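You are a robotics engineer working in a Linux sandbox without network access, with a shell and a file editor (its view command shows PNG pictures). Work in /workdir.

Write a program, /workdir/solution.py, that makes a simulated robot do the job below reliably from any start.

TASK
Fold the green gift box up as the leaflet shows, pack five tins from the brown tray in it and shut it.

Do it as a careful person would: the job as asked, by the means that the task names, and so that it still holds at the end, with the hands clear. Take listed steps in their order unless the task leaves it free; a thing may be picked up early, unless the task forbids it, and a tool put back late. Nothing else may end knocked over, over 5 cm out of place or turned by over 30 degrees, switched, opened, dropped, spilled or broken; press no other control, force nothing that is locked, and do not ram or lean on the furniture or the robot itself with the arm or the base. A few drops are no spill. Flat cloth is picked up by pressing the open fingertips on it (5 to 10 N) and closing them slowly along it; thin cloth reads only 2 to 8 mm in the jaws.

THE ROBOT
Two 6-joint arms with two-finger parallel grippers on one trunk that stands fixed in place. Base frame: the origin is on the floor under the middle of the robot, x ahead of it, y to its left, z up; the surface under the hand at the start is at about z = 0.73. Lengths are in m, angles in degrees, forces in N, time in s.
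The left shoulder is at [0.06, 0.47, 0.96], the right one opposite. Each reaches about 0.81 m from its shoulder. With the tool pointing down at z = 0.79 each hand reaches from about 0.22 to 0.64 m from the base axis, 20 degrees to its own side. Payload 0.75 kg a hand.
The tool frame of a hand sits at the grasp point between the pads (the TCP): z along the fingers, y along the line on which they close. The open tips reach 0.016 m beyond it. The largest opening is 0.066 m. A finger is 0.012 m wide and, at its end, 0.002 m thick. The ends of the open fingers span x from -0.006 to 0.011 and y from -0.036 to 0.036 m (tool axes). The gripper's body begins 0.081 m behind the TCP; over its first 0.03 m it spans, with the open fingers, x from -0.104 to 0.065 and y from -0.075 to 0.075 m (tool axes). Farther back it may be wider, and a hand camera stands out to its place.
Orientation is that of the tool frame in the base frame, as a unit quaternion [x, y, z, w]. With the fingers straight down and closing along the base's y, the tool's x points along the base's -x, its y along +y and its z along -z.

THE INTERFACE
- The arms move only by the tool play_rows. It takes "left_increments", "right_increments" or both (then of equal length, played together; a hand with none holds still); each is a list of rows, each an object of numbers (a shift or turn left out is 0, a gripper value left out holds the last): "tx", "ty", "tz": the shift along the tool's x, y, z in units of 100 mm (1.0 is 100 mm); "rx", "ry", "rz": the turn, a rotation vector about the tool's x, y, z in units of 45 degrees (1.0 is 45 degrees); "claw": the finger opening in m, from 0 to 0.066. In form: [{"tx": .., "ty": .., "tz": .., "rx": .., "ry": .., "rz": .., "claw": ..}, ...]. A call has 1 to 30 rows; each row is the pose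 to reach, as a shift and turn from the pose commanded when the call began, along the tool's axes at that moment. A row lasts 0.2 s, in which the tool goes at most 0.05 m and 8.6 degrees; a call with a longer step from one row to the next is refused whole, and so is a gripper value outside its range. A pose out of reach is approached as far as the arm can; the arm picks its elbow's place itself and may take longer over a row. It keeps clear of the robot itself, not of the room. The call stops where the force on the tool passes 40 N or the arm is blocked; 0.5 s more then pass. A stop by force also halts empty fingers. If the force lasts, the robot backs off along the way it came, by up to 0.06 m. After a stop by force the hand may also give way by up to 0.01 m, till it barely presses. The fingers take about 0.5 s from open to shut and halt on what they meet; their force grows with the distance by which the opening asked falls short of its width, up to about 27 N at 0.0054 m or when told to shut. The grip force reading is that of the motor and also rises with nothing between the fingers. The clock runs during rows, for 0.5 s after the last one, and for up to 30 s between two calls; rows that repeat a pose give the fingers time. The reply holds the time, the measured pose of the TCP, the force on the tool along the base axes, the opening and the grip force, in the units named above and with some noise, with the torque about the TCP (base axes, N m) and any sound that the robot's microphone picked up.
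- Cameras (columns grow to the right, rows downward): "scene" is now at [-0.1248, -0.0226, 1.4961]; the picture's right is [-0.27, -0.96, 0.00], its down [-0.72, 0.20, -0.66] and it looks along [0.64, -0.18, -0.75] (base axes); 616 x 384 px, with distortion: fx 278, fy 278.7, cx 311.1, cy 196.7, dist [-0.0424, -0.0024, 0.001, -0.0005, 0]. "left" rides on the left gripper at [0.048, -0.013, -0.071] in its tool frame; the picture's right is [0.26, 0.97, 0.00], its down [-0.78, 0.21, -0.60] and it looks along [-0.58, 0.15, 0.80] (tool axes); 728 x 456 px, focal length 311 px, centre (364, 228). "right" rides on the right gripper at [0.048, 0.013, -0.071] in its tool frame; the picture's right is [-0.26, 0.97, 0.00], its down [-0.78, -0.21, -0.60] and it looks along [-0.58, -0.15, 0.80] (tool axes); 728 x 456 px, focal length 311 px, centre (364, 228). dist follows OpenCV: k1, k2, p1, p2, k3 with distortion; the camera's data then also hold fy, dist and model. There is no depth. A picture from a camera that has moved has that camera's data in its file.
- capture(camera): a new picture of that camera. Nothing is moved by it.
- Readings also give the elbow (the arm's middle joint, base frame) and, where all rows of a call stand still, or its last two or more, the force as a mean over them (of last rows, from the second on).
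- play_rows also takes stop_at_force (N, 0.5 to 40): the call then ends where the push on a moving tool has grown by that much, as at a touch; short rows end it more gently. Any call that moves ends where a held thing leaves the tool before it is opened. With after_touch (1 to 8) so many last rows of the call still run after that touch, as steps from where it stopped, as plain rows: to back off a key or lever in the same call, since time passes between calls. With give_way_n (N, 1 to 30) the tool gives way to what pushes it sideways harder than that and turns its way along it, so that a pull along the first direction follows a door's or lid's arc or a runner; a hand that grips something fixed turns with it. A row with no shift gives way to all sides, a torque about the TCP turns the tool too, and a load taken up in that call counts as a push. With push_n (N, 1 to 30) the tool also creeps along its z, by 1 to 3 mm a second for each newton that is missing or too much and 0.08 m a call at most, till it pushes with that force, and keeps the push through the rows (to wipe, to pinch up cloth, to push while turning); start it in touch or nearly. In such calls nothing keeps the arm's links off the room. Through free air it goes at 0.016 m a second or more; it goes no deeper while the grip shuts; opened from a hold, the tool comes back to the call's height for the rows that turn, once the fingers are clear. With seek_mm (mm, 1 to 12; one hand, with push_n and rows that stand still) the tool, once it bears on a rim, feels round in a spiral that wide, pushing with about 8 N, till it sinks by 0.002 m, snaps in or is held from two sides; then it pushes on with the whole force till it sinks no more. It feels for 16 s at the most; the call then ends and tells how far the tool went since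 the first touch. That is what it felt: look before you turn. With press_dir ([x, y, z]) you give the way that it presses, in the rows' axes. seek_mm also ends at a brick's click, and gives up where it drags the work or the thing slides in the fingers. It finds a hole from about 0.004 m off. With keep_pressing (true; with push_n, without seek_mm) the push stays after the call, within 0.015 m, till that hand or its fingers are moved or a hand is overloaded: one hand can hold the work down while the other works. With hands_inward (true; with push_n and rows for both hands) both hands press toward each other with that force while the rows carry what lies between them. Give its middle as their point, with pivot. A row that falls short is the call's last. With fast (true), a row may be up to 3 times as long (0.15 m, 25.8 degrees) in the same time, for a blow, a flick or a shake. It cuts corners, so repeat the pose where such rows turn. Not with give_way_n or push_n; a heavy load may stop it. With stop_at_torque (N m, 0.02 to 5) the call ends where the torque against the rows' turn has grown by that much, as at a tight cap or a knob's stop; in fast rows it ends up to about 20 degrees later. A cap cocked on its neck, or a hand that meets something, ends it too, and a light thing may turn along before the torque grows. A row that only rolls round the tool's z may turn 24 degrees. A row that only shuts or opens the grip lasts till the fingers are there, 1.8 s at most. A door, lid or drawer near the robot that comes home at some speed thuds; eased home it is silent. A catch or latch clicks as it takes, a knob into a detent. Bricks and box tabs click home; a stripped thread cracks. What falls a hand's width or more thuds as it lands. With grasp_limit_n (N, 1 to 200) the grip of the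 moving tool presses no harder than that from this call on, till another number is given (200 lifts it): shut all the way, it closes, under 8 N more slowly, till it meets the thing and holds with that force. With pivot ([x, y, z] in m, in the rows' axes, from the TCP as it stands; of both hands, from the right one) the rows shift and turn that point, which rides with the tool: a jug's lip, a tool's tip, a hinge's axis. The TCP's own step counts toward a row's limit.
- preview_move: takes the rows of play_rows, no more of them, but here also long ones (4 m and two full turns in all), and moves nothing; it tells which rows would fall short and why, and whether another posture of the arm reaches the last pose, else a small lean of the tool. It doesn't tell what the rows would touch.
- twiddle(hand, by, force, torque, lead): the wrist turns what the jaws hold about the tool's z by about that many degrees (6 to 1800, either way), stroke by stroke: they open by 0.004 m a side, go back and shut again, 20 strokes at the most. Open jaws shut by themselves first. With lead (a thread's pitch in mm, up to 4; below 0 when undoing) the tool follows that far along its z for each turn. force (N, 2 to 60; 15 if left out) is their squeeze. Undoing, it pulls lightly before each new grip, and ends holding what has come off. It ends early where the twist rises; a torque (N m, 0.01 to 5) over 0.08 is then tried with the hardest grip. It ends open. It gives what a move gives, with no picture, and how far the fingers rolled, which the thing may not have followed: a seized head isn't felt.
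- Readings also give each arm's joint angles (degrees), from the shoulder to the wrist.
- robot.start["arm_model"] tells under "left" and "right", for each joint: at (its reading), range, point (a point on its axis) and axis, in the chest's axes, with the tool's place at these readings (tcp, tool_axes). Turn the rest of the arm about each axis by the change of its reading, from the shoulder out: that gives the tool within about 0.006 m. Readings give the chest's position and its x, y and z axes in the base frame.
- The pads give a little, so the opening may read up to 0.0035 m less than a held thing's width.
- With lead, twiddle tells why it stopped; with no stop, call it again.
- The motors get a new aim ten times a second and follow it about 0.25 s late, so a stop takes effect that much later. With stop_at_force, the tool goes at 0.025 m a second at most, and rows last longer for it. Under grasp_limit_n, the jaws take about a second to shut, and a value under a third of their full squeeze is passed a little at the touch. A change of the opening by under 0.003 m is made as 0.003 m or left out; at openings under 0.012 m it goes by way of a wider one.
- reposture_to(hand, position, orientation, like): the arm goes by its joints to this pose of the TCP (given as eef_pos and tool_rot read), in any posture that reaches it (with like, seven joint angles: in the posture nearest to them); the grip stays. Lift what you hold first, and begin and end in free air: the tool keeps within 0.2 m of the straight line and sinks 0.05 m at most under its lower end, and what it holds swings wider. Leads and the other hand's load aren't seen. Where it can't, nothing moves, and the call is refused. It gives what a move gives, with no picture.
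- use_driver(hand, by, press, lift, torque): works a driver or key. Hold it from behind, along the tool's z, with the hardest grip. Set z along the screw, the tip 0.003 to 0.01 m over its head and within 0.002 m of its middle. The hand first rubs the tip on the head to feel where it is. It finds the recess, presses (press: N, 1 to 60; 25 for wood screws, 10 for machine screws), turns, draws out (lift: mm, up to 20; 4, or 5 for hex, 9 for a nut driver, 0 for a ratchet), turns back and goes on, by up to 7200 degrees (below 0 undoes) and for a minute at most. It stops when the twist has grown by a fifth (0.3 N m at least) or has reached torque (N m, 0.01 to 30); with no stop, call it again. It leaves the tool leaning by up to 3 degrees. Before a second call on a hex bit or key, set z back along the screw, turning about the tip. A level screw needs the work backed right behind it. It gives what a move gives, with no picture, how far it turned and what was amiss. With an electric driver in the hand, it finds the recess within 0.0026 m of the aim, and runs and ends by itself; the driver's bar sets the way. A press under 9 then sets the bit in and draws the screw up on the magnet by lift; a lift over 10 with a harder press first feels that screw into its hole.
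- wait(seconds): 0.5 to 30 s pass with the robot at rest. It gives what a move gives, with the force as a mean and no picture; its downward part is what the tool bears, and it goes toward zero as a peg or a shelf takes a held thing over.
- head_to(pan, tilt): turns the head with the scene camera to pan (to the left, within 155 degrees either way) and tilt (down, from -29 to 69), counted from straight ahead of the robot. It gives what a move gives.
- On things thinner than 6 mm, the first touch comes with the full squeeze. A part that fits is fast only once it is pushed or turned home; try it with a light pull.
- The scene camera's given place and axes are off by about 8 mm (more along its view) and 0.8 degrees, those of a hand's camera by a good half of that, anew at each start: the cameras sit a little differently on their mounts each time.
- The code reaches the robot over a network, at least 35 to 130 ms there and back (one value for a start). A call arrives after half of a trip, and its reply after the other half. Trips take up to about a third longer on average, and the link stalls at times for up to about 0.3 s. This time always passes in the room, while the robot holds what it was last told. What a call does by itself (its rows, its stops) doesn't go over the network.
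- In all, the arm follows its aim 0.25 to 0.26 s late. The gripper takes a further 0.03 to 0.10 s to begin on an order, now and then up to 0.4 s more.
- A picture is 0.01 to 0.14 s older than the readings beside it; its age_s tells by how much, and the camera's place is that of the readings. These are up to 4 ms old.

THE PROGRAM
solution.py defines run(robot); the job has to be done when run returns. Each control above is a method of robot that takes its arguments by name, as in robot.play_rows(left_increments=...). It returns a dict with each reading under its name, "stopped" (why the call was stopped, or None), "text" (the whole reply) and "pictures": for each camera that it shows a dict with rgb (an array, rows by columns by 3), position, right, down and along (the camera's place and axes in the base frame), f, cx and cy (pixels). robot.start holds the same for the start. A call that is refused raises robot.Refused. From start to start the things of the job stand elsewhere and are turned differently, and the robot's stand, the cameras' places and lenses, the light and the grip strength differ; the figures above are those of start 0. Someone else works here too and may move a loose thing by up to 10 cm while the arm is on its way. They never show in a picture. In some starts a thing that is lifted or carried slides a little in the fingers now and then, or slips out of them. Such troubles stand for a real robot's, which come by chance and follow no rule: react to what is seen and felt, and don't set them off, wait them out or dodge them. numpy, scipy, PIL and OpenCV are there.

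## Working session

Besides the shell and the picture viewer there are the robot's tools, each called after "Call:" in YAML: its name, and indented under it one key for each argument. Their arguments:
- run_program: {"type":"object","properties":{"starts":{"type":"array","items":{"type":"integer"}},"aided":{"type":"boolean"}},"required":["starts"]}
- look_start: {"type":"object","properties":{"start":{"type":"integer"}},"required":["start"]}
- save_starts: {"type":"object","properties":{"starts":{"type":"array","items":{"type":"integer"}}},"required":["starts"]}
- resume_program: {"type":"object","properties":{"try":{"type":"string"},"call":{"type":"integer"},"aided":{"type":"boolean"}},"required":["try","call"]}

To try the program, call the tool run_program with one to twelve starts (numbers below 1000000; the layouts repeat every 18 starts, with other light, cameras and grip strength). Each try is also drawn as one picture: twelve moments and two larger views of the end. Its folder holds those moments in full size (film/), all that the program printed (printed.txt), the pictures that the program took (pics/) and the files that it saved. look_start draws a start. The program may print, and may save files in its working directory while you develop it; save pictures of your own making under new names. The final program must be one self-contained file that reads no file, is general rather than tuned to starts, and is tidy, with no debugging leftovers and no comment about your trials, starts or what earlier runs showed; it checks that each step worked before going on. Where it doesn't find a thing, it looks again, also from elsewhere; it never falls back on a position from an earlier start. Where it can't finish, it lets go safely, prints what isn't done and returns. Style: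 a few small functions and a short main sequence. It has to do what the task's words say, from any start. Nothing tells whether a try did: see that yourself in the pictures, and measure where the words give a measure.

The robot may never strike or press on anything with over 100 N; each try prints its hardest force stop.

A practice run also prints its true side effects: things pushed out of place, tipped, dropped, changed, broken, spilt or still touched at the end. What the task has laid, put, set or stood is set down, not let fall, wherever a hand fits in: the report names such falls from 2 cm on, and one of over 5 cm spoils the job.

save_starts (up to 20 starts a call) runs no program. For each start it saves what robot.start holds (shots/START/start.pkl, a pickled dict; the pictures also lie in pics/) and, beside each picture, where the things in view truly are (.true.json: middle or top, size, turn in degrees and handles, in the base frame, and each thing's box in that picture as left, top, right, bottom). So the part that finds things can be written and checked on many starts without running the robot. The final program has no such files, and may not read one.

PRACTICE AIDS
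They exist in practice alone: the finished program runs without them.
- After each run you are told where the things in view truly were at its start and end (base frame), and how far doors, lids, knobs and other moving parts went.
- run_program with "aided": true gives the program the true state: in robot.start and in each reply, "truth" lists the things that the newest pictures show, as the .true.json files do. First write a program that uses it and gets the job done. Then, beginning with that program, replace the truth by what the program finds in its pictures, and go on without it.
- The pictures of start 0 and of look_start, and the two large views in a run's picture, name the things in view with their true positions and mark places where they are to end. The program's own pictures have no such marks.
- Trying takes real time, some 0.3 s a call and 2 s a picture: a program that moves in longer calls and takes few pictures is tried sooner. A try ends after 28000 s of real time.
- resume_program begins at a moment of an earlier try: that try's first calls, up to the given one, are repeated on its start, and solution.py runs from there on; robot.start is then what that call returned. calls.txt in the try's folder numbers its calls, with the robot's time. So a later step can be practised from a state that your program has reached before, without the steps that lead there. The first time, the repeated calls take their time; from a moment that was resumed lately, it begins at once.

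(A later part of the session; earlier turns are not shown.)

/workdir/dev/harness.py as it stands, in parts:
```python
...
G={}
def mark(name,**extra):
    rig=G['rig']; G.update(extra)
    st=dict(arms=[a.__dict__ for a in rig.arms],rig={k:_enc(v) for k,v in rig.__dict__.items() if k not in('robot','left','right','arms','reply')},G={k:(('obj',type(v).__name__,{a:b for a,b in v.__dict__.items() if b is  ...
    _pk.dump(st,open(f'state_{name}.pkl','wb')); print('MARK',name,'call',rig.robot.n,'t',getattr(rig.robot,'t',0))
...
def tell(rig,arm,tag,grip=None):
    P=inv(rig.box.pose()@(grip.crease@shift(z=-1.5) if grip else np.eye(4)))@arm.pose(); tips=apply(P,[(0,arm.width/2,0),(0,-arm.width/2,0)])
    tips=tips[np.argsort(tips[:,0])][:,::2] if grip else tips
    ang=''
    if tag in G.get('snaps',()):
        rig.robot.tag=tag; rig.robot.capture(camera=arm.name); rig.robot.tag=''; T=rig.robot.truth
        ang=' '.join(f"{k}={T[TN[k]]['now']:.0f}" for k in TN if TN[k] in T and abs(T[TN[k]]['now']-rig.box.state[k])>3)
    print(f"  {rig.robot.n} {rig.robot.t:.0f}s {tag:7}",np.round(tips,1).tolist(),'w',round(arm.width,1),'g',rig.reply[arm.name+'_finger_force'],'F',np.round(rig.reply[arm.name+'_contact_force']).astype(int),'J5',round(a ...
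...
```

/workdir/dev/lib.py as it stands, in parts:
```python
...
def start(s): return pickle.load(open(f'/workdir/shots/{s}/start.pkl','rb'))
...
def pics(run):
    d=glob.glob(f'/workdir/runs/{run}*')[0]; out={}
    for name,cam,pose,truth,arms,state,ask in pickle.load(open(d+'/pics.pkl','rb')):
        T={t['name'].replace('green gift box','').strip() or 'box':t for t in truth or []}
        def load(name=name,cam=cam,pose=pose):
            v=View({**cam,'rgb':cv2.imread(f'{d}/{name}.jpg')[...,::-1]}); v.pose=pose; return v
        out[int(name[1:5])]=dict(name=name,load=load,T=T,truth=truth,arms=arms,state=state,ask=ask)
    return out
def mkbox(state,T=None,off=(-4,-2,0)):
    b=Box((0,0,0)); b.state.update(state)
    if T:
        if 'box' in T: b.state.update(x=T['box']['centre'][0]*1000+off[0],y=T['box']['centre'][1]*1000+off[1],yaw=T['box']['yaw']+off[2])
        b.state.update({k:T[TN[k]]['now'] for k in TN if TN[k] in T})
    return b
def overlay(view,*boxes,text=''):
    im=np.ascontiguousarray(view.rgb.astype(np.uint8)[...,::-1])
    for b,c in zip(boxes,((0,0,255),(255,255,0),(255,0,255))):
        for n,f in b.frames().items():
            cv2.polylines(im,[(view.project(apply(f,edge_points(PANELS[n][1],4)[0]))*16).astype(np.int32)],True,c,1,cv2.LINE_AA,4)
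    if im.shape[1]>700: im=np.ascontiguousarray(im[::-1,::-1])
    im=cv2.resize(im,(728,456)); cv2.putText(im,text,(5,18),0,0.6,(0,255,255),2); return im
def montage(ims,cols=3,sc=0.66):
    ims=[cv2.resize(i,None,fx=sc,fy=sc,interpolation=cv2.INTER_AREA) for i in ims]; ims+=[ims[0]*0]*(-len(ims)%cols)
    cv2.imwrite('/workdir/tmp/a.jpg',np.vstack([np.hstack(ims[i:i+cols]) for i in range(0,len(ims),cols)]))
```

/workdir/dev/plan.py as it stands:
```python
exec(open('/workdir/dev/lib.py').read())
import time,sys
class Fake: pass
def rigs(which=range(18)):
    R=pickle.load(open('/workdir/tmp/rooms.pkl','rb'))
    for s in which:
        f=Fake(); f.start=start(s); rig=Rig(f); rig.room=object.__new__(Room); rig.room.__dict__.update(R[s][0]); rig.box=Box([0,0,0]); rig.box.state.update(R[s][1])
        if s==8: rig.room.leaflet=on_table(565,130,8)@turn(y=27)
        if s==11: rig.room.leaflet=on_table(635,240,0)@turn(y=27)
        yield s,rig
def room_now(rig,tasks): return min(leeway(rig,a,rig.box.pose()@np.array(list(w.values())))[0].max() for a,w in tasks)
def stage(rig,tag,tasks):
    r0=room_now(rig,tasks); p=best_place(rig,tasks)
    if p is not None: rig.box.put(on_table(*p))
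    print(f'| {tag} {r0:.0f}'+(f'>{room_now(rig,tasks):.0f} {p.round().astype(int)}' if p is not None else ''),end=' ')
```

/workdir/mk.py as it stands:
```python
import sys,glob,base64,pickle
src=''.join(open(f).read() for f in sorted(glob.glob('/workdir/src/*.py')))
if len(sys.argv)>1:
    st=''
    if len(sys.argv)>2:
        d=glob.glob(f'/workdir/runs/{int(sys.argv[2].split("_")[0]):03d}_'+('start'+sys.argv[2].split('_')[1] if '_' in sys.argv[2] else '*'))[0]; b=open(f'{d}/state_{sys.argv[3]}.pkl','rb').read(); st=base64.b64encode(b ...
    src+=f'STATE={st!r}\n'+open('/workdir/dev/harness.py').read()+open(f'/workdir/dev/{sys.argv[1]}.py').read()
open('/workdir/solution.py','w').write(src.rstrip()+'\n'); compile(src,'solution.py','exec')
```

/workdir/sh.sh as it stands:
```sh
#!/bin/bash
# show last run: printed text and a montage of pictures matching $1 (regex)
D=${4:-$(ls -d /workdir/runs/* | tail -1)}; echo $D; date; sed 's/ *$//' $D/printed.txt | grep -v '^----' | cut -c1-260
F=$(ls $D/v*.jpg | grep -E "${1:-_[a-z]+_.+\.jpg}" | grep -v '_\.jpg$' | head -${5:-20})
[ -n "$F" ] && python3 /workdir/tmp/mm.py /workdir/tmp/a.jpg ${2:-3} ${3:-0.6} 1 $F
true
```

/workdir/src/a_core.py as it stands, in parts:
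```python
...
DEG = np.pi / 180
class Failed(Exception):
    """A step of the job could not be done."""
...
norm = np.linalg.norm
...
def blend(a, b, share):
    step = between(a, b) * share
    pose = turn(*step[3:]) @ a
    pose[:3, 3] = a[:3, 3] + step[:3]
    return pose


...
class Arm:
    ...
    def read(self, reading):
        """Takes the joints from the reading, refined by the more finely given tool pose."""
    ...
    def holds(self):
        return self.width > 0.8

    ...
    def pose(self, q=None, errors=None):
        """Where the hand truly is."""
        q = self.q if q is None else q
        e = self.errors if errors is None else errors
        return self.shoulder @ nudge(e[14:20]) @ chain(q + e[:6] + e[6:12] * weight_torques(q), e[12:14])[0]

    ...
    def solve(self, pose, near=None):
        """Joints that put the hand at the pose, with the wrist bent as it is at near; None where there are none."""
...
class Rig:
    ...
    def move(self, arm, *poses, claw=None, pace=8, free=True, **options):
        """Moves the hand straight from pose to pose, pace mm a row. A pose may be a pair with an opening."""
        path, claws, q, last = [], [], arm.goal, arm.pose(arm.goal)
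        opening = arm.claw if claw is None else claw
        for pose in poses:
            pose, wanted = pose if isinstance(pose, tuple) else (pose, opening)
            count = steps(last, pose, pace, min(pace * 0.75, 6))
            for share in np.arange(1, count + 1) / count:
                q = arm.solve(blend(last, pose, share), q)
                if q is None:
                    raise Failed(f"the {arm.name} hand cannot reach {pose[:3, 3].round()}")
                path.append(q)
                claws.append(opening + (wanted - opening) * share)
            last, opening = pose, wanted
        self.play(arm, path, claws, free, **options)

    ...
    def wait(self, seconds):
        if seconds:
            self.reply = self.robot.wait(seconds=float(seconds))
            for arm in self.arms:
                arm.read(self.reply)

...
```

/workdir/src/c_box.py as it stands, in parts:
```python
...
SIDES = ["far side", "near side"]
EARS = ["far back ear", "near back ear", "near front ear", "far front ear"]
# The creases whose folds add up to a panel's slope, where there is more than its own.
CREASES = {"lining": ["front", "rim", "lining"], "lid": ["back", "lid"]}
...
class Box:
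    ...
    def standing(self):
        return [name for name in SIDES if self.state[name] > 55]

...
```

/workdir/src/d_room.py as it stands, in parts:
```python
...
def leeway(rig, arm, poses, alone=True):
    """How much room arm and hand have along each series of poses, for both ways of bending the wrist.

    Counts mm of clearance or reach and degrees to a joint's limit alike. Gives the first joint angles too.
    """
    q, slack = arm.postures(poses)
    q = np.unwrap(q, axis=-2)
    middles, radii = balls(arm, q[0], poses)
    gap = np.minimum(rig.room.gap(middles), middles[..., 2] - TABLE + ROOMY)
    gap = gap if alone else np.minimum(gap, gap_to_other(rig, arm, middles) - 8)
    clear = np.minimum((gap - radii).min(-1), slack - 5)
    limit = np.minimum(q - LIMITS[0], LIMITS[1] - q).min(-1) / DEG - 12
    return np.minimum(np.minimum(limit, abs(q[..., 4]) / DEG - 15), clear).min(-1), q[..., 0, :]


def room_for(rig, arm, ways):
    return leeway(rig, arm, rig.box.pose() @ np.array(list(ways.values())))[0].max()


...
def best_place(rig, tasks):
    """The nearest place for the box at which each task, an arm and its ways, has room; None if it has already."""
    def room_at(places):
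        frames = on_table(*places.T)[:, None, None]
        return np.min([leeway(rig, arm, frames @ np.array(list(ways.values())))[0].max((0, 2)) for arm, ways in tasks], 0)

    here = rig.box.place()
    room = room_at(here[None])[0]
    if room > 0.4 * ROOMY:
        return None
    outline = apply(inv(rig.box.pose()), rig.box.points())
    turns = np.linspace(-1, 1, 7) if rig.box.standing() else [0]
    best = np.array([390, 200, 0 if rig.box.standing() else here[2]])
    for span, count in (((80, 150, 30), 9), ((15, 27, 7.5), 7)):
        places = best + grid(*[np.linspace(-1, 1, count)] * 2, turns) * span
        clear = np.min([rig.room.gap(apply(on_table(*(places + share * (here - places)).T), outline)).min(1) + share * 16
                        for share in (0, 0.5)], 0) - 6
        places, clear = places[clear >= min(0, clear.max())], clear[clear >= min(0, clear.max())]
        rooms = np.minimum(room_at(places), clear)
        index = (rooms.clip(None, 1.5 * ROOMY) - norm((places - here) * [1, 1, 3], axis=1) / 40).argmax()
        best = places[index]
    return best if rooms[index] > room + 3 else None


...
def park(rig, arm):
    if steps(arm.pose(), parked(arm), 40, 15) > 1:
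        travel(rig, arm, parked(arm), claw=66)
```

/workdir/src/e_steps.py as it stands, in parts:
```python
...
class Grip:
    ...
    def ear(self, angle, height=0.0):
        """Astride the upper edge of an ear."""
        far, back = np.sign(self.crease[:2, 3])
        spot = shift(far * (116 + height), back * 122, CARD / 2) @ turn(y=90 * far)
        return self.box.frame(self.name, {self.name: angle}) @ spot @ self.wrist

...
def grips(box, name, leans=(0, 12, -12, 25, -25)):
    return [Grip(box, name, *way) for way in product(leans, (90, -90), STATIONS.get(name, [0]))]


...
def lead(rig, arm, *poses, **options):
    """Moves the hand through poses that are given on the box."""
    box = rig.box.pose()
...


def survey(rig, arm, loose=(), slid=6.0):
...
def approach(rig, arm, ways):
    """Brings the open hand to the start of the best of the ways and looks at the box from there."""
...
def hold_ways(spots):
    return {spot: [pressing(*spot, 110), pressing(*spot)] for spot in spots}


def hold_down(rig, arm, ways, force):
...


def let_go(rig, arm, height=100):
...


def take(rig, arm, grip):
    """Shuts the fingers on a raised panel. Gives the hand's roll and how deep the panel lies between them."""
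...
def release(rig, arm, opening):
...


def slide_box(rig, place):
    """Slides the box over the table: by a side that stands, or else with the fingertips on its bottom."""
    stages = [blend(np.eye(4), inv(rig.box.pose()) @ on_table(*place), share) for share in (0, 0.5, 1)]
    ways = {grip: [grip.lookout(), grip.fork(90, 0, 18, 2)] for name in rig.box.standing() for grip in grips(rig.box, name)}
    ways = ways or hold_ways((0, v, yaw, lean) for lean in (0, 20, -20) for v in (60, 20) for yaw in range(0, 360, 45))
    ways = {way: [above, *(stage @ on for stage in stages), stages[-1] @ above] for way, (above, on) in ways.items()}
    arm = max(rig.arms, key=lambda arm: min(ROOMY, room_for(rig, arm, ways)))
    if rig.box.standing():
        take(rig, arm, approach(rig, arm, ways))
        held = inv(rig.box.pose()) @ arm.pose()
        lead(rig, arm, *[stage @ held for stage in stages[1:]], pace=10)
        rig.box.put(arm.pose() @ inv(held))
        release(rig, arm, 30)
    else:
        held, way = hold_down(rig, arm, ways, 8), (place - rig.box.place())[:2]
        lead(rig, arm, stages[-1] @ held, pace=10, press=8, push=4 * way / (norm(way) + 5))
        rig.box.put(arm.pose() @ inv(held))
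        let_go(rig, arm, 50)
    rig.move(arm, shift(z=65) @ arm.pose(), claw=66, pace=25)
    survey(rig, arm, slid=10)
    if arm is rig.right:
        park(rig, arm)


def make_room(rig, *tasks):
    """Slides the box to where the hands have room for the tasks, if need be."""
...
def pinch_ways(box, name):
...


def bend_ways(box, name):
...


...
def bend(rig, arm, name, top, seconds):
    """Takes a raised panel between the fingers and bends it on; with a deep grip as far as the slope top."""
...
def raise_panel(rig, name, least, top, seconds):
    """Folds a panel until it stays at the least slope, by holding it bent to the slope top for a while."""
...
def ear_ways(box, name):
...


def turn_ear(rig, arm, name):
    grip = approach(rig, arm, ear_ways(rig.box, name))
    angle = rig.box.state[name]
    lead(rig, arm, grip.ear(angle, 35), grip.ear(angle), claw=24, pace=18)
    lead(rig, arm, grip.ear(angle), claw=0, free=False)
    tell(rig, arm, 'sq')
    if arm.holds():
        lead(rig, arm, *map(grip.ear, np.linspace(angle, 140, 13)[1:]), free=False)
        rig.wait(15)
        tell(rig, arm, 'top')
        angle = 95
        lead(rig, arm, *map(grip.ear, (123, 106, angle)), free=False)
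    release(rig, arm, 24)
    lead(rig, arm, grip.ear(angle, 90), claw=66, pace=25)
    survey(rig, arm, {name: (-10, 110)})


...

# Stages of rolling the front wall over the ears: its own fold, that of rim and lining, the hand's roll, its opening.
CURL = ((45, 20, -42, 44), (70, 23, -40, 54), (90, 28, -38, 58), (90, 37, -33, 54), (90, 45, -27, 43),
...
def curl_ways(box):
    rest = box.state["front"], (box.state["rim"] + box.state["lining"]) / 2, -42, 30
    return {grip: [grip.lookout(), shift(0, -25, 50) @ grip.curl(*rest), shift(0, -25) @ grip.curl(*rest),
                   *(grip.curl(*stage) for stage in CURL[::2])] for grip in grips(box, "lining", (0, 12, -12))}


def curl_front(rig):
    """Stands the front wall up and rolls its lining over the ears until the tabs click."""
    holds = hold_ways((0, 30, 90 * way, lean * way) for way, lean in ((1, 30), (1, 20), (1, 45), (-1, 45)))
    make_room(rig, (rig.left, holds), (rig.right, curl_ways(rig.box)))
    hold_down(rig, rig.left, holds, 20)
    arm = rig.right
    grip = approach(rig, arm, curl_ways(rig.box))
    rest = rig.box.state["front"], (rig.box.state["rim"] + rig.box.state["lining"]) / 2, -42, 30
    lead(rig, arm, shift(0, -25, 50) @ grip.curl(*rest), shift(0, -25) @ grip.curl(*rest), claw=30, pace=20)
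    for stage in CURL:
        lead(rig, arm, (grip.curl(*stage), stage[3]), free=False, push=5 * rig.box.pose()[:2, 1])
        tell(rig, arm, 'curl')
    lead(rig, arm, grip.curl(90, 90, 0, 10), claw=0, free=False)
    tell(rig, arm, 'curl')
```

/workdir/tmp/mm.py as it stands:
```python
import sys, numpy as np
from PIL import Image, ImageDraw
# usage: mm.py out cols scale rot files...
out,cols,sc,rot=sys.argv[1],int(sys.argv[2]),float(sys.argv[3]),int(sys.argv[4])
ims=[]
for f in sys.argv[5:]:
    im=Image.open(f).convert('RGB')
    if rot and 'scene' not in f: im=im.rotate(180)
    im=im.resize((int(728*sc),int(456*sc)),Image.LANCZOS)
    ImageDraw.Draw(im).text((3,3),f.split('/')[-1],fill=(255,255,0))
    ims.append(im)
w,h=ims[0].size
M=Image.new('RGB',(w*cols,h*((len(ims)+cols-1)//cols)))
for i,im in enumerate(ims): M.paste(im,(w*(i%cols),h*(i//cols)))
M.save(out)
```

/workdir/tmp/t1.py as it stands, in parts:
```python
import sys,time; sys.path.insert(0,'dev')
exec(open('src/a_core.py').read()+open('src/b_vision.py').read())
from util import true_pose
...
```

```bash
cd /workdir && python3 - <<'E'
s=open('src/e_steps.py').read()
s=s.replace('for grip in grips(box, "lining", (0, 12, -12))}','for grip in grips(box, "lining")}')
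a=s.index('def turn_ear('); b=s.index('# Stages of rolling')
s=s[:a]+'''FRONT_HOLDS = hold_ways((u, -180, -90 * way, lean * way) for way in (1, -1) for lean in (45, 35) for u in (0, 35, -35))


def turn_ear(rig, name):
    """Turns an ear in while the other hand keeps the box from turning with it."""
    arm, angle = rig.left, rig.box.state[name]
    make_room(rig, (rig.right, FRONT_HOLDS), (arm, ear_ways(rig.box, name)))
    hold_down(rig, rig.right, FRONT_HOLDS, 12)
    grip = approach(rig, arm, ear_ways(rig.box, name))
    lead(rig, arm, grip.ear(angle, 35), grip.ear(angle), claw=24, pace=18)
    lead(rig, arm, grip.ear(angle), claw=0, free=False)
    tell(rig, arm, 'sq')
    if arm.holds():
        lead(rig, arm, *map(grip.ear, np.linspace(angle, 140, 13)[1:]), free=False)
        rig.wait(15)
        tell(rig, arm, 'top')
        angle = 95
        lead(rig, arm, *map(grip.ear, (123, 106, angle)), free=False)
    release(rig, arm, 24)
    lead(rig, arm, grip.ear(angle, 90), claw=66, pace=25)
    let_go(rig, rig.right, 110)
    survey(rig, arm, {name: (-10, 110)})


def fold_ears(rig):
    for name in EARS * 3:
        if rig.box.state[name] < 72:
            turn_ear(rig, name)
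    park(rig, rig.right)
    if min(rig.box.state[name] for name in EARS) < 72:
        raise Failed("an ear does not stay in")


'''+s[b:]
s=s.replace('''    if rig.box.standing():
        take(rig''','''    park(rig, rig.arms[arm.side > 0])
    if rig.box.standing():
        take(rig''')
s=s.replace('''def curl_front(rig):''','''INSIDE_HOLDS = hold_ways((0, 30, 90 * way + aside, lean * way)
                         for way, lean in ((1, 30), (1, 22), (1, 45), (-1, 45)) for aside in (0, 20, -20))


def curl_front(rig):''').replace('''    holds = hold_ways((0, 30, 90 * way, lean * way) for way, lean in ((1, 30), (1, 20), (1, 45), (-1, 45)))
    make_room(rig, (rig.left, holds), (rig.right, curl_ways(rig.box)))
    hold_down(rig, rig.left, holds, 20)''','''    make_room(rig, (rig.left, INSIDE_HOLDS), (rig.right, curl_ways(rig.box)))
    hold_down(rig, rig.left, INSIDE_HOLDS, 20)''')
open('src/e_steps.py','w').write(s)
s=open('src/d_room.py').read()
s=s.replace('''np.array([390, 200, 0 if''','''np.array([395, 200, 0 if''').replace('((80, 150, 30), 9), ((15, 27, 7.5), 7)','((68, 150, 30), 9), ((12, 27, 7.5), 7)')
open('src/d_room.py','w').write(s)
s=open('src/c_box.py').read()
s=s.replace('["far back ear", "near back ear", "near front ear", "far front ear"]','["near back ear", "near front ear", "far front ear", "far back ear"]')
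open('src/c_box.py','w').write(s)
E
cat > tmp/t3.py <<'E'
exec(open('/workdir/dev/plan.py').read())
for s,rig in rigs():
    t=time.time(); print(s,end=' '); B=rig.box; L,R=rig.arms
    def panel(n,to): stage(rig,n[0]+n.split()[-1][0],[(L,bend_ways(B,n)),(L,pinch_ways(B,n))]); B.state.update(dict.fromkeys(CREASES.get(n,[n]),to))
    for n in sorted(SIDES,key=lambda n:-room_for(rig,L,bend_ways(B,n))): panel(n,82)
    for n in EARS: stage(rig,'e',[(R,FRONT_HOLDS),(L,ear_ways(B,n))]); B.state[n]=80
    panel('lining',18)
    stage(rig,'curl',[(L,INSIDE_HOLDS),(R,curl_ways(B))]); B.state.update(front=90,rim=90,lining=90)
    print(round(time.time()-t))
E
python3 tmp/t3.py | tr -s ' '
cat > dev/x9.py <<'E'
def experiment(rig):
    G['snaps']=('rolled','over','top','curl')
    for n in ('far side','near side'):
        raise_panel(rig,n,77,137,25); mark(n.split()[0])
    fold_ears(rig); mark('ears')
    raise_panel(rig,'lining',45,137,0); mark('lining')
    curl_front(rig); mark('curl')
E
python3 mk.py x9 22 room
```

```text
0 | fs 6 | ns -2>13 [387 294 -13] | e 3>7 [378 248 -13] | e 7 | e 6 | e 7 | ll 14 | curl -87>8 [353 116 32] 3
1 | ns 11 | fs 8 | e 4 | e 4 | e 4 | e 4 | ll 20 | curl -136>8 [315 134 38] 2
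2 | fs 22 | ns -23>16 [374 266 30] | e -31>10 [441 191 -5] | e 10 | e -51>12 [315 228 8] | e 12 | ll 9 | curl -35>11 [387 78 32] 4
3 | ns -2>6 [391 162 -3] | fs 6 | e 8 | e 13 | e -30>12 [315 228 5] | e 12 | ll 10 | curl -24>15 [349 41 22] 2
4 | ns 13 | fs 7 | e -19>6 [395 209 2] | e 8 | e -8>12 [319 228 5] | e 12 | ll 9 | curl -25>5 [332 125 12] 2
5 | fs 21 | ns 12 | e -61>6 [382 275 -10] | e 6 | e 6 | e 6 | ll 15 | curl -109>2 [315 173 27] 2
6 | fs 12 | ns 10 | e -0>15 [441 77 2] | e 3>15 [399 116 0] | e -66>12 [315 228 5] | e 12 | ll 10 | curl -24>15 [349 41 22] 4
7 | ns 7 | fs -1>15 [344 286 0] | e -1>6 [366 275 -10] | e 5 | e 6 | e 6 | ll 16 | curl -105>0 [332 172 25] 3
8 | fs 10 | ns 2>15 [366 220 35] | e -23>15 [417 50 12] | e -10>15 [378 107 0] | e -57>12 [315 228 5] | e 12 | ll 10 | curl -24>15 [349 41 22] 4
9 | fs 17 | ns -23>13 [386 302 -13] | e 2>6 [382 275 -10] | e 6 | e -12>9 [315 266 2] | e 9 | ll 15 | curl -64>-3 [315 172 0] 2
10 | fs 10 | ns -14>16 [400 210 30] | e -18>10 [437 182 -3] | e 10 | e -54>12 [319 228 5] | e 12 | ll 9 | curl -25>14 [323 70 22] 4
11 | ns 10 | fs 9 | e -1>9 [437 210 -8] | e 9 | e -37>12 [319 228 5] | e 12 | ll 9 | curl -25>6 [315 125 15] 2
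12 | fs 9 | ns -0>15 [378 266 28] | e -21>7 [429 228 -8] | e 8 | e -20>12 [315 228 8] | e 12 | ll 9 | curl -35>5 [315 154 30] 3
13 | ns -8>12 [370 257 -19] | fs 7 | e 1>15 [424 106 -5] | e 14 | e -93>12 [315 228 5] | e 12 | ll 10 | curl -24>15 [349 41 22] 4
14 | fs 16 | ns -9>15 [374 248 30] | e -20>10 [442 190 -5] | e 10 | e -53>11 [315 218 10] | e 12 | ll 7 | curl -14>14 [323 70 22] 4
15 | ns 6 | fs -4>15 [339 172 10] | e 3>13 [391 116 0] | e 13 | e -60>12 [319 228 5] | e 12 | ll 9 | curl -25>14 [323 70 22] 3
16 | fs -6>15 [315 220 2] | ns -23>10 [391 256 -8] | e 5 | e 7 | e 4>12 [319 228 5] | e 12 | ll 9 | curl -25>12 [315 88 20] 2
17 | ns 7 | fs 7 | e -65>10 [441 191 -5] | e 10 | e -51>12 [319 228 5] | e 12 | ll 9 | curl -25>10 [315 78 2] 3
resume 022_start15 65
```

Call:
resume_program:
  try: "022_start15"
  call: 65
  aided: true

```text
start 15: the program ran to its end; ended at 131 s after 22 calls; force stops 0; side effects: tea box right side is still touched; picture: runs/027_start15/film.png
truly, at the start (base frame, m): green gift box middle [0.392, 0.157, 0.731], turned -4.0 degrees; tin middle [0.371, -0.242, 0.749], turned 58.0 degrees; green gift box inside top [0.392, 0.159, 0.733], turned -4.0 degrees; tin middle [0.374, -0.171, 0.749], turned 83.0 degrees; tin middle [0.435, -0.209, 0.749], turned 33.0 degrees; tin middle [0.311, -0.203, 0.749], turned 108.0 degrees; tin middle [0.432, -0.281, 0.749], turned 8.0 degrees; brown tray middle [0.388, -0.216, 0.737], turned 58.0 degrees; green gift box front wall middle [0.383, 0.041, 0.731], turned to -0.0 degrees (shut 90.0, open 0.0); green gift box wall top middle [0.381, 0.012, 0.731], turned to -0.0 degrees (shut 90.0, open 0.0); green gift box left front ear middle [0.272, 0.048, 0.731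], turned to -0.0 degrees (shut 90.0, open 0.0); green gift box inner wall middle [0.379, -0.015, 0.731], turned to 0.0 degrees (shut 90.0, open 0.0); green gift box left side middle [0.28, 0.165, 0.731], turned to 0.0 degrees (shut 90.0, open 0.0); green gift box right front ear middle [0.495, 0.032, 0.731], turned to -0.0 degrees (shut 90.0, open 0.0); green gift box right side middle [0.503, 0.149, 0.731], turned to 0.0 degrees (shut 90.0, open 0.0); green gift box back wall middle [0.4, 0.274, 0.731], turned to -0.0 degrees (shut 90.0, open 0.0)
truly, at the end (base frame, m): green gift box middle [0.393, 0.153, 0.736], turned -3.0 degrees; tin middle [0.371, -0.242, 0.749], turned 58.0 degrees; green gift box inside top [0.393, 0.155, 0.737], turned -3.0 degrees; tin middle [0.374, -0.171, 0.749], turned 83.0 degrees; tin middle [0.435, -0.209, 0.749], turned 33.0 degrees; tin middle [0.311, -0.203, 0.749], turned 108.0 degrees; tin middle [0.432, -0.281, 0.749], turned 8.0 degrees; green gift box right side middle [0.468, 0.15, 0.761], turned to 116.4 degrees (shut 90.0, open 0.0); green gift box right back ear middle [0.474, 0.266, 0.759], turned to 0.1 degrees (shut 90.0, open 0.0); green gift box back wall middle [0.399, 0.27, 0.735], turned to 0.8 degrees (shut 90.0, open 0.0); green gift box right front ear middle [0.462, 0.032, 0.762], turned to 0.1 degrees (shut 90.0, open 0.0); green gift box right lid wing middle [0.507, 0.379, 0.739], turned to 0.0 degrees (shut 90.0, open 0.0); green gift box front wall middle [0.387, 0.037, 0.737], turned to 0.1 degrees (shut 90.0, open 0.0); green gift box left side middle [0.282, 0.159, 0.733], turned to 1.0 degrees (shut 90.0, open 0.0); green gift box left back ear middle [0.288, 0.275, 0.732], turned to 0.7 degrees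 (shut 90.0, open 0.0); green gift box lid middle [0.405, 0.381, 0.735], turned to 0.0 degrees (shut 90.0, open 0.0)
truly, parts that move: green gift box front wall turns from 90 (shut) to 0 (open) degrees: -0 at the start, -0 to 0.1 on the way, 0.1 at the end; green gift box wall top turns from 90 (shut) to 0 (open) degrees: -0 at the start, -0 to -0 on the way, 0 at the end; green gift box left front ear turns from 90 (shut) to 0 (open) degrees: -0 at the start, -0 to -0 on the way, -0 at the end; green gift box inner wall turns from 90 (shut) to 0 (open) degrees: 0 at the start, 0 to 0 on the way, 0 at the end; green gift box left side turns from 90 (shut) to 0 (open) degrees: 0 at the start, 0 to 1 on the way, 1 at the end; green gift box right front ear turns from 90 (shut) to 0 (open) degrees: -0 at the start, -0 to 0.1 on the way, 0.1 at the end; green gift box right side turns from 90 (shut) to 0 (open) degrees: 0 at the start, 0 to 116.4 on the way, 116.4 at the end; green gift box back wall turns from 90 (shut) to 0 (open) degrees: -0 at the start, -0 to 0.8 on the way, 0.8 at the end
                                                                                                                                                                                                                                                                                                                                                                                                                                                                                                                                                                                                                                                                                                                                                                                                                                                                                                                                                                                                                                                                                                                                                                                                                                                                                                                                      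                                                                                                                                                                                                                                                                                                                                                                                                                                                                                                                                                                                                                                                                                                                                                                                                                                                                                                                                                                                                                                                                                                                                                                                                                                                            .
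```

```bash
cd /workdir && ./sh.sh 'top|over|curl' 4 0.45
```

```text
/workdir/runs/027_start15
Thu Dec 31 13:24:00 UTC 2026
 choose left 2  room 6.0 [-0. 63. 62.]
 68 see [388.  155.4  -3.4] err [-4.  -1.6  0.6] mis [0.3 0.2]
  74 116s sq      [[-46.6, 0.3], [13.9, 3.1]] w 60.6 g 2.1 F [19 -8 18] J5 61
  76 118s rolled  [[-26.6, 34.0], [18.2, 3.6]] w 54.2 g 0.9 F [ 3  1 24] J5 21 far side=42
 80 see [374.5 155.5  -2.6] err [-3.5 -2.5  0.4] mis [0.3 0.1] far side=16/16
 choose left 8  room 7.0 [-14.  54.  73.]
 83 see [374.2 155.3  -2.6] err [-3.8 -2.7  0.4] mis [0.2 0.1]
  84 126s in      [[-50.6, 1.6], [-2.3, 8.6]] w 48.8 g 0.1 F [0 1 6] J5 61
   !! 87 left hand out of reach, approached as far as the arm can: row 7 (row 7: the arm can't take that pose from this posture; short by 0.003 m and 5.0 degrees)
EXC run:1211 > experiment:1259 > raise_panel:1059 > bend:1037 > lead:890 > move:262 > _traced:1197 > play:238 > g:1170 RuntimeError: left hand out of reach, approached as far as the arm can: row 7 (row 7: the arm can't take that pose from this posture; short b
                                                                                                                                                                                                                                                                    
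```

```bash
cd /workdir && python3 - <<'E'
exec(open('/workdir/dev/lib.py').read())
for t in pickle.load(open('runs/027_start15/trace.pkl','rb'))[-3:]: print(t['n'],t['q']/DEG,t['goal']/DEG,t['aimq']/DEG)
E
tail -3 runs/027_start15/calls.txt | cut -c1-1500; python3 -c "
import pickle;print([ (j['range']) for j in pickle.load(open('/workdir/shots/15/start.pkl','rb'))['arm_model']['left']['joints']])" 2>&1 | cut -c1-400
```

```text
85 [-26.2  48.5  73.1 -15.1  61.8  76.2] [-26.3  49.2  73.5 -14.6  61.2  77.8] [-26.7  47.9  73.7 -14.   61.6  77.2]
86 [-29.2  39.   88.3 -11.4  43.4  76.4] [-28.6  39.6  88.8 -11.4  43.   77.4] [-29.   38.3  89.  -10.6  42.9  76.7]
87 [-29.2  39.   88.3 -11.4  43.4  76.4] [-41.4  30.7 125.5 144.7  26.4 -79.4] [-29.   38.3  89.  -10.6  42.9  76.7]
85 127.2 s play_rows
86 128.6 s play_rows
87 130.6 s play_rows
Traceback (most recent call last):
  File "<string>", line 2, in <module>
    import pickle;print([ (j['range']) for j in pickle.load(open('/workdir/shots/15/start.pkl','rb'))['arm_model']['left']['joints']])
                                                ~~~~~~~~~~~~~~~~~~~~~~~~~~~~~~~~~~~~~~~~~~~~~~~~~~~~~~~~~~~~~~~~~~~~~~~~~~^^^^^^^^^^
KeyError: 'joints'
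```

```bash
cd /workdir && python3 - <<'E'
s=open('src/d_room.py').read()
s=s.replace('''    return np.minimum(np.minimum(limit, abs(q[..., 4]) / DEG - 15), clear).min(-1), q[..., 0, :]
''','''    bend = q[..., 4] * np.exp(1j * q[..., 3]) / DEG
    straight = abs(np.linspace(bend[..., :-1], bend[..., 1:], 7)).min((0, -1)) - 13
    return np.minimum(np.minimum(limit, clear).min(-1), straight), q[..., 0, :]
''').replace("Counts mm of clearance or reach and degrees to a joint's limit alike. Gives the first joint angles too.","Counts mm of clearance or reach and degrees to a joint's limit or to a straight wrist alike.\n    Gives the first joint angles too.")
open('src/d_room.py','w').write(s)
s=open('src/a_core.py').read()
s=s.replace('''                q = arm.solve(blend(last, pose, share), q)
                if q is None:
                    raise Failed(f"the {arm.name} hand cannot reach {pose[:3, 3].round()}")
                path.append(q)
                claws.append(opening + (wanted - opening) * share)
''','''                q, before = arm.solve(blend(last, pose, share), q), q
                if q is None:
                    raise Failed(f"the {arm.name} hand cannot reach {pose[:3, 3].round()}")
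                rows = 1 + int(abs(q - before).max() / DEG / 10)
                path.extend(np.linspace(before, q, rows + 1)[1:])
                claws += [opening + (wanted - opening) * share] * rows
''')
open('src/a_core.py','w').write(s)
E
python3 tmp/t3.py | sed 's/\[[^]]*\]//g' | tr -s ' '
python3 mk.py x9 22 room
```

```text
0 | fs 4 | ns -2>12 | e 7 | e 7 | e 6 | e 7 | ll 13 | curl -97>10 2
1 | ns 12 | fs 7 | e 4 | e 4 | e 4 | e 4 | ll 20 | curl -136>9 2
2 | fs 22 | ns -23>16 | e -31>10 | e 10 | e -33>12 | e 12 | ll 8 | curl -24>11 4
3 | ns -2>6 | fs 0>15 | e 3>15 | e 15 | e -66>12 | e 12 | ll 8 | curl -24>15 4
4 | ns 13 | fs 7 | e -19>8 | e 8 | e -7>12 | e 12 | ll 8 | curl -24>6 2
5 | fs 21 | ns 14 | e -61>7 | e 7 | e 7 | e 7 | ll 14 | curl -101>2 2
6 | fs 12 | ns 10 | e -0>15 | e -2>15 | e -77>12 | e 12 | ll 8 | curl -24>15 3
7 | ns 7 | fs -1>15 | e 2>7 | e 3>11 | e 5 | e 11 | ll 5 | curl -43>0 4
8 | fs 5 | ns 2>15 | e -23>15 | e -2>15 | e -57>12 | e 12 | ll 8 | curl -24>15 5
9 | fs 17 | ns -23>13 | e 2>7 | e 6 | e -2>9 | e 9 | ll 15 | curl -68>-3 2
10 | fs 10 | ns -14>16 | e -18>11 | e 11 | e -38>12 | e 12 | ll 8 | curl -24>14 4
11 | ns 11 | fs 10 | e -1>8 | e 9 | e -3>12 | e 12 | ll 8 | curl -24>6 3
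12 | fs 5 | ns -0>15 | e -21>8 | e 8 | e 0>12 | e 12 | ll 8 | curl -24>5 4
13 | ns -8>13 | fs 7 | e -1>15 | e 15 | e -77>12 | e 12 | ll 8 | curl -24>15 4
14 | fs 16 | ns -9>15 | e -20>13 | e 13 | e -47>12 | e 12 | ll 8 | curl -24>14 4
15 | ns 6 | fs -4>15 | e 3>13 | e 13 | e -50>12 | e 12 | ll 8 | curl -24>13 3
16 | fs -6>15 | ns -23>11 | e 6 | e 8 | e 5 | e 8 | ll 11 | curl -87>12 2
17 | ns 7 | fs 3>15 | e -74>11 | e 12 | e -38>12 | e 12 | ll 8 | curl -24>10 5
resume 022_start15 65
```

Call:
resume_program:
  try: "022_start15"
  call: 65
  aided: true

```text
start 15: the program ran to its end; ended at 618 s after 291 calls; force stops 1, the hardest at 43 N; side effects: tea box is still touched; picture: runs/028_start15/film.png
truly, at the start (base frame, m): green gift box middle [0.392, 0.157, 0.731], turned -4.0 degrees; tin middle [0.371, -0.242, 0.749], turned 58.0 degrees; green gift box inside top [0.392, 0.159, 0.733], turned -4.0 degrees; tin middle [0.374, -0.171, 0.749], turned 83.0 degrees; tin middle [0.435, -0.209, 0.749], turned 33.0 degrees; tin middle [0.311, -0.203, 0.749], turned 108.0 degrees; tin middle [0.432, -0.281, 0.749], turned 8.0 degrees; brown tray middle [0.388, -0.216, 0.737], turned 58.0 degrees; green gift box front wall middle [0.383, 0.041, 0.731], turned to -0.0 degrees (shut 90.0, open 0.0); green gift box wall top middle [0.381, 0.012, 0.731], turned to -0.0 degrees (shut 90.0, open 0.0); green gift box left front ear middle [0.272, 0.048, 0.731], turned to -0.0 degrees (shut 90.0, open 0.0); green gift box inner wall middle [0.379, -0.015, 0.731], turned to 0.0 degrees (shut 90.0, open 0.0); green gift box left side middle [0.28, 0.165, 0.731], turned to 0.0 degrees (shut 90.0, open 0.0); green gift box right front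 ear middle [0.495, 0.032, 0.731], turned to -0.0 degrees (shut 90.0, open 0.0); green gift box right side middle [0.503, 0.149, 0.731], turned to 0.0 degrees (shut 90.0, open 0.0); green gift box back wall middle [0.4, 0.274, 0.731], turned to -0.0 degrees (shut 90.0, open 0.0)
truly, at the end (base frame, m): green gift box middle [0.31, 0.088, 0.731], turned 21.0 degrees; tin middle [0.371, -0.242, 0.749], turned 58.0 degrees; green gift box inside top [0.309, 0.09, 0.733], turned 21.0 degrees; tin middle [0.374, -0.171, 0.749], turned 83.0 degrees; tin middle [0.435, -0.209, 0.749], turned 33.0 degrees; tin middle [0.311, -0.203, 0.749], turned 108.0 degrees; tin middle [0.432, -0.281, 0.749], turned 8.0 degrees; green gift box back wall middle [0.269, 0.198, 0.732], turned to 0.1 degrees (shut 90.0, open 0.0); green gift box right back ear middle [0.337, 0.198, 0.761], turned to 79.1 degrees (shut 90.0, open 0.0); green gift box left back ear middle [0.219, 0.152, 0.76], turned to 82.5 degrees (shut 90.0, open 0.0); green gift box right side middle [0.395, 0.12, 0.756], turned to 79.3 degrees (shut 90.0, open 0.0); green gift box left side middle [0.225, 0.057, 0.756], turned to 82.1 degrees (shut 90.0, open 0.0); green gift box right front ear middle [0.4, 0.024, 0.761], turned to 82.6 degrees (shut 90.0, open 0.0); green gift box left front ear middle [0.284, -0.019, 0.76], turned to 82.4 degrees (shut 90.0, open 0.0); green gift box front wall middle [0.35, -0.021, 0.732], turned to 0.8 degrees (shut 90.0, open 0.0); green gift box lid middle [0.229, 0.302, 0.732], turned to -0.1 degrees (shut 90.0, open 0.0)
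truly, parts that move: green gift box front wall turns from 90 (shut) to 0 (open) degrees: -0 at the start, -2.4 to 10.2 on the way, 0.8 at the end; green gift box wall top turns from 90 (shut) to 0 (open) degrees: -0 at the start, -0.1 to 25.3 on the way, 10 at the end; green gift box left front ear turns from 90 (shut) to 0 (open) degrees: -0 at the start, -3.8 to 139.6 on the way, 82.4 at the end; green gift box inner wall turns from 90 (shut) to 0 (open) degrees: 0 at the start, 0 to 93.3 on the way, 47.2 at the end; green gift box left side turns from 90 (shut) to 0 (open) degrees: 0 at the start, 0 to 137.2 on the way, 82.1 at the end; green gift box right front ear turns from 90 (shut) to 0 (open) degrees: -0 at the start, -0.7 to 139.5 on the way, 82.6 at the end; green gift box right side turns from 90 (shut) to 0 (open) degrees: 0 at the start, 0 to 133.6 on the way, 79.3 at the end; green gift box back wall turns from 90 (shut) to 0 (open) degrees: -0 at the start, -1 to 0.5 on the way, 0.1 at the end
                                                                                                                                                                                                                                                                                                                                                                                                                                                                                                                                                                                                                                                                                                                                                                                                                                                                                                                                                                                                                                                                                                                                                                                                                                                                                                                                                                                                                           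                                                                                                                                                                                                                                                                                                                                                                                                                                                                                                                                                                                                                                                                                                                                                                                                                                                                                                                                                                                                                                                                                                                                                                       .
```

```bash
cd /workdir && ./sh.sh 'top|over|curl' 4 0.45
```

```text
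/workdir/runs/028_start15
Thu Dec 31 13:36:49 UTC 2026
SLIDE [387.9 155.6  -3.5] -> [323.  248.   -3.5]
 choose left 8 (0, 20, 0, 0) room 18.0 [  0.  61. -38.]
 68 see [388.  155.7  -3.4] err [-4.  -1.3  0.6] mis [2.6 0.2]
 75 see [328.5 240.2  -8.8] err [-4.5 -2.8  0.2] mis [0.3 0.2]
 choose left 12  room 15.0 [10. 64. 56.]
 78 see [328.3 240.1  -8.8] err [-4.7 -2.9  0.2] mis [0.2 0.2]
  84 130s sq      [[-45.5, 1.0], [14.4, 3.8]] w 60.0 g 1.3 F [11 -4 16] J5 57
  86 133s rolled  [[-26.9, 32.7], [15.2, 4.2]] w 50.9 g 0.1 F [ 5 -1 20] J5 29 far side=9
 90 see [315.9 241.7  -9.4] err [-4.1 -3.3  0.6] mis [0.2 0.2] far side=9/9
 choose left 12  room 17.0 [10. 63. 55.]
  96 144s sq      [[-49.1, 1.0], [11.1, 3.4]] w 60.2 g 2.7 F [15 -7 14] J5 55
  98 147s rolled  [[-27.8, 33.1], [15.6, 3.9]] w 52.3 g 0.0 F [ 7  0 20] J5 29 far side=47
 102 see [303.3 244.5 -10.1] err [-3.7 -3.5  0.9] mis [0.1 0.2] far side=16/20
 choose left 14  room 16.0 [13. 60. 60.]
 105 see [302.7 244.7 -10.2] err [-4.3 -3.3  0.8] mis [0.1 0.2]
  108 158s in      [[-49.0, 2.0], [-0.5, 8.9]] w 49.0 g 0.0 F [ 7 -5 -7] J5 59
  111 164s roll    [[17.6, 32.4], [18.9, 31.1]] w 1.9 g 31.3 F [ 2 -2  4] J5 41
 117 see [310.3 243.7 -10.1] err [-4.7 -3.3  0.9] mis [0.4 0.2] far side=80/79
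MARK far call 117 t 195.9
SLIDE [310.3 243.7 -10.1] -> [378.  266.   27.5]
 choose left 0  room 26.0 [-0. 55. 66.]
 120 see [309.8 243.3 -10.2] err [-5.2 -3.7  0.8] mis [0.7 0.2]
  121 202s in      [[-12.2, 30.9], [4.3, 34.1]] w 16.9 g 0.0 F [2 0 4] J5 61
 127 see [372.7 263.7  26.4] err [-5.3 -2.3  0.4] mis [1.2 0.4]
 choose left 5  room 19.0 [-0. 55. 20.]
 130 see [372.8 263.2  26.4] err [-5.2 -2.8  0.4] mis [0.3 0.3]
  134 216s sq      [[-49.2, 0.2], [10.6, 2.9]] w 59.8 g 0.0 F [-9 -2 18] J5 38
  136 218s rolled  [[-25.9, 30.9], [15.8, 3.4]] w 49.9 g 0.2 F [-16   4  25] J5 64
 140 see [385.  268.2  27.1] err [-5.  -2.8  0.1] mis [0.4 0.3] near side=2/0
 choose left 3  room 18.0 [-0. 52. 24.]
 143 see [385.1 268.4  27.1] err [-4.9 -2.6  0.1] mis [0.1 0.5]
  149 230s sq      [[-49.4, -0.1], [10.7, 2.7]] w 60.2 g 1.0 F [-11   0  18] J5 32
  151 232s rolled  [[-28.3, 31.0], [14.2, 3.3]] w 50.8 g 0.0 F [-15   3  24] J5 61
 155 see [396.9 272.8  27.8] err [-5.1 -2.2  0.8] mis [0.3 0.7] near side=1/0
 choose left 3  room 18.0 [-0. 52. 25.]
  159 241s sq      [[-51.5, -0.3], [9.1, 2.5]] w 60.7 g 2.4 F [-10  -2  25] J5 32
  161 243s rolled  [[-28.9, 31.3], [13.3, 3.5]] w 50.5 g 0.1 F [-17   3  23] J5 63
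 165 see [407.  275.3  28. ] err [-5.  -1.7  1. ] mis [0.3 0.7] near side=3/2
 choose left 3  room 19.0 [-0. 52. 26.]
  169 252s sq      [[-52.0, 0.2], [7.2, 2.4]] w 59.2 g 0.1 F [-13   1  25] J5 33
  171 254s rolled  [[-27.0, 31.2], [15.5, 3.4]] w 50.8 g 0.1 F [-14   1  24] J5 64 near side=13
 175 see [418.  276.8  27.3] err [-6.  -2.2  0.3] mis [0.4 0.8] near side=14/13
 choose left 4  room 12.0 [-0. 50. 33.]
 178 see [418.1 276.9  27.3] err [-5.9 -2.1  0.3] mis [0.7 0.8]
  181 263s in      [[-52.5, 1.3], [-5.2, 7.8]] w 47.8 g 0.1 F [ 5 -5 -8] J5 25
  184 273s roll    [[-4.3, 44.8], [3.5, 36.8]] w 11.2 g 31.1 F [-4  2 10] J5 77
 189 see [413.8 273.4  28.6] err [-5.2 -2.6  0.6] mis [0.6 0.9] near side=47/46
 choose left 4  room 16.0 [-0. 50. 30.]
  190 280s in      [[-35.5, 19.7], [-8.2, 26.1]] w 28.0 g 0.1 F [-4  4  4] J5 29
  193 286s roll    [[18.8, 24.4], [20.1, 23.1]] w 1.9 g 31.4 F [-9  2 11] J5 77
 199 see [414.6 271.8  28.8] err [-5.4 -2.2  0.8] mis [0.7 0.8] near side=82/82
MARK near call 199 t 315.4
SLIDE [414.6 271.8  28.8] -> [420.  162.5   0. ]
 choose left 34  room 21.0 [-0. 50. 30.]
  200 319s in      [[-10.8, 32.4], [6.2, 34.9]] w 17.2 g 0.1 F [ 1 -2  4] J5 31
 206 see [421.9 164.4   0.5] err [-3.1 -1.6  0.5] mis [0.7 0.4]
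 choose right 8 (-35, -180, 90, -45) room 12.0 [ 62.  36. -95.]
 209 see [421.2 164.5   0.4] err [-3.8 -1.5  0.4] mis [0.2 0.4]
 choose left 0  room 13.0 [   7.   44. -134.]
 214 see [423.  165.9   0.3] err [-4.  -1.1  0.3] mis [0.6 0.4]
  216 342s sq      [[-90.1, 120.2, 31.2], [-88.2, 120.2, 31.5]] w 1.9 g 30.9 F [-3  1  3] J5 26
  219 363s top     [[-68.5, 63.7, 34.4], [-69.9, 62.5, 34.1]] w 1.9 g 31.1 F [0 1 6] J5 33 near back ear=141
 225 see [423.5 165.4   0.2] err [-3.5 -1.6  0.2] mis [1.9 0.4] near back ear=3/84
      CHEAT [422.9 165.6   0.2]
 choose right 8 (-35, -180, 90, -45) room 12.0 [ 62.  36. -94.]
 choose left 5  room 20.0 [ 0. 47. 32.]
 232 see [425.2 166.5  -0.2] err [-3.8 -1.5  0.8] mis [2.1 0.3]
  234 381s sq      [[-88.4, -120.8, 30.0], [-90.2, -120.8, 29.7]] w 1.9 g 30.9 F [-4  6  3] J5 35
  237 402s top     [[-69.4, -62.2, 32.8], [-68.0, -63.4, 33.0]] w 1.9 g 31.1 F [-2  5  2] J5 53 near front ear=140
 243 see [425.7 166.6  -0.1] err [-4.3 -1.4  0.9] mis [3.6 0.2] near front ear=15/83
      CHEAT [424.9 168.1  -0.1]
SLIDE [424.9 168.1  -0.1] -> [315.  228.5   7.5]
 choose left 11  room 16.0 [ -12.   61. -112.]
 249 see [425.3 166.2  -0.2] err [-4.7 -1.8  0.8] mis [0.5 0.3]
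  251 425s in      [[-11.8, 31.7], [4.7, 35.2]] w 16.9 g 0.1 F [-8  4  1] J5 73
 257 see [313.5 224.3   6.8] err [-5.5 -3.7  0.8] mis [0.5 0.2]
 choose right 5 (-35, -180, -90, 35) room 13.0 [-141.  -36.  -68.]
 261 see [314.  224.    6.7] err [-5.  -4.   0.7] mis [0.9 0.2]
 choose left 0  room 9.0 [  -8.   84. -135.]
 266 see [315.3 226.    6.9] err [-3.7 -3.   0.9] mis [2.4 0.2]
  268 451s sq      [[91.0, -121.6, 28.0], [92.9, -121.6, 27.7]] w 1.9 g 30.9 F [-2  2  5] J5 71
  271 472s top     [[71.5, -61.0, 33.3], [70.1, -62.2, 33.5]] w 1.9 g 31.0 F [ 2 -2  0] J5 62 far front ear=140
 277 see [316.7 227.2   6.6] err [-4.3 -2.8  0.6] mis [1.6 0.2] far front ear=83/83
 choose right 5 (-35, -180, -90, 35) room 12.0 [-141.  -36.  -67.]
 choose left 1  room 30.0 [-5. 68. 70.]
 282 see [317.3 227.4   6.5] err [-3.7 -2.6  0.5] mis [1.1 0.2]
  284 489s sq      [[92.5, 118.6, 29.0], [90.6, 118.6, 29.4]] w 1.9 g 31.5 F [ 5 -1  7] J5 52
  287 510s top     [[71.0, 65.2, 33.5], [72.5, 64.0, 33.2]] w 1.9 g 30.9 F [-3  4  2] J5 53 far back ear=140
 293 see [316.2 226.8   6.8] err [-4.8 -3.2  0.8] mis [1.2 0.2] far back ear=83/84
MARK ears call 295 t 527.0
 choose left 5  room 9.0 [  0.  62. -61.]
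 298 see [316.2 226.9   6.8] err [-4.8 -3.1  0.8] mis [1.7 0.2]
  304 537s sq      [[-46.3, 0.2], [14.0, 3.0]] w 60.4 g 3.0 F [  6 -18  15] J5 58
  306 540s rolled  [[-24.8, 31.8], [19.4, 3.9]] w 52.3 g 0.0 F [-2  1  1] J5 23 far side=84 far front ear=98
 310 see [317.5 245.1   4.5] err [-4.5 -2.9  0.5] mis [2.5 0.2] front=2/-0 rim=1/3 lining=0/2
 choose left 5  room 10.0 [  0.  60. -58.]
  315 554s sq      [[-46.7, 0.0], [14.7, 2.8]] w 61.4 g 4.1 F [  8 -20  16] J5 55
  317 557s rolled  [[-23.5, 32.7], [20.5, 3.6]] w 52.7 g 0.1 F [-3 -7 22] J5 24 rim=25 lining=18 far side=86 far front ear=100
 321 see [319.9 263.3   2.4] err [-5.1 -3.7  0.4] mis [3.  0.2] front=1/-0 rim=1/6 lining=9/4
      CHEAT [319.6 263.7   2.3]
 choose left 4  room 14.0 [  0.  57. -58.]
 326 see [320.7 263.5   2.4] err [-4.3 -3.5  0.4] mis [1.7 0.2]
  330 574s in      [[-48.9, 0.4], [-3.7, 6.9]] w 45.7 g 0.1 F [-6 10  4] J5 59
  333 585s roll    [[17.0, 73.0], [18.4, 71.6]] w 1.9 g 31.0 F [ 3 -2  4] J5 35
 338 see [320.3 249.6   2.6] err [-4.7 -3.4  0.6] mis [2.  0.2] front=-1/0 rim=27/10 lining=32/47
      CHEAT [320.4 249.3   2.6]
MARK lining call 340 t 590.2
SLIDE [320.4 249.3   2.6] -> [315.   87.5  20. ]
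 choose left 2  room 25.0 [-0. 52. 63.]
 343 see [320.1 250.6   2.7] err [-4.9 -2.4  0.7] mis [1.8 0.2]
  344 600s in      [[-9.9, 30.7], [7.1, 33.7]] w 17.2 g 0.1 F [2 0 4] J5 55
 350 see [310.4  89.1  19.5] err [-2.6 -2.9  0.5] mis [1.9 0.2]
 choose left 8 (0, 30, 70, 45) room 18.0 [-82.  34. -58.]
 353 see [309.6  88.8  19.5] err [-3.4 -3.2  0.5] mis [3.2 0.2]
 choose right 16  room 12.0 [-10.  54.  48.]
EXC run:1215 > experiment:1266 > curl_front:1130 > approach:912 > travel:808 > _traced:1201 > play:244 <run_path>.Failed: the right arm was stopped: stopped in row 3 (left hand): the force on the tool passed its limit at 43 N (the readings are from after the s
                                                                                                                                                                                                                                                                    
```

```bash
cd /workdir && python3 - <<'E'
exec(open('/workdir/dev/lib.py').read())
T=pickle.load(open('runs/028_start15/trace.pkl','rb'))
for t in T[-4:]: print(t['n'],t['arm'],t['q']/DEG,(t['aimq']-t['q'])/DEG,t['F'],t['pose'][:3,3])
print([(t['n'],t['arm'][0],int(norm(t['F']))) for t in T if norm(t['F'])>22])
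P=pics('028')
ims=[]
for n in (224,242,309,337,352):
    p=P[n]; tt={**P[n+1]['T'],**p['T']}; ims.append(overlay(p['load'](),mkbox(p['state'],tt,(-4,-2.5,0.6)),text=str(n)))
ims.append(overlay(P[225]['load'](),text='225'))
montage(ims)
E
```

```text
351 left [-39.1  14.3 128.5 -79.7  34.3 -54.5] [ 0.1 -0.6  0.1  0.1  0.1 -1. ] [7.4, -5.0, -4.6] [298.9 119.8 845.3]
354 left [ -39.1   33.   127.3 -104.8   35.9  -24.5] [-0.1  0.6 -0.2 -0.4  0.2 -0.1] [-5.6, 4.0, 4.5] [298.6 118.8 745.5]
355 left [ -39.3   34.1  127.3 -106.1   34.9  -22.8] [ 0.1  2.8  0.4 -0.2 -1.6  0.7] [-5.1, 10.7, 36.9] [298.3 122.1 736.1]
356 right [-14.3 -12.6 109.5  -1.6  83.7 -43.1] [-0.  0. -0. -0. -0. -0.] [6.8, -3.3, 2.9] [ 341.7 -548.2 1010. ]
[(83, 'l', 24), (95, 'l', 27), (133, 'l', 24), (135, 'l', 29), (148, 'l', 22), (150, 'l', 28), (158, 'l', 23), (159, 'l', 27), (160, 'l', 28), (168, 'l', 28), (169, 'l', 28), (170, 'l', 28), (303, 'l', 26), (304, 'l', 24), (314, 'l', 23), (315, 'l', 26), (316, 'l', 23), (355, 'l', 38)]
```

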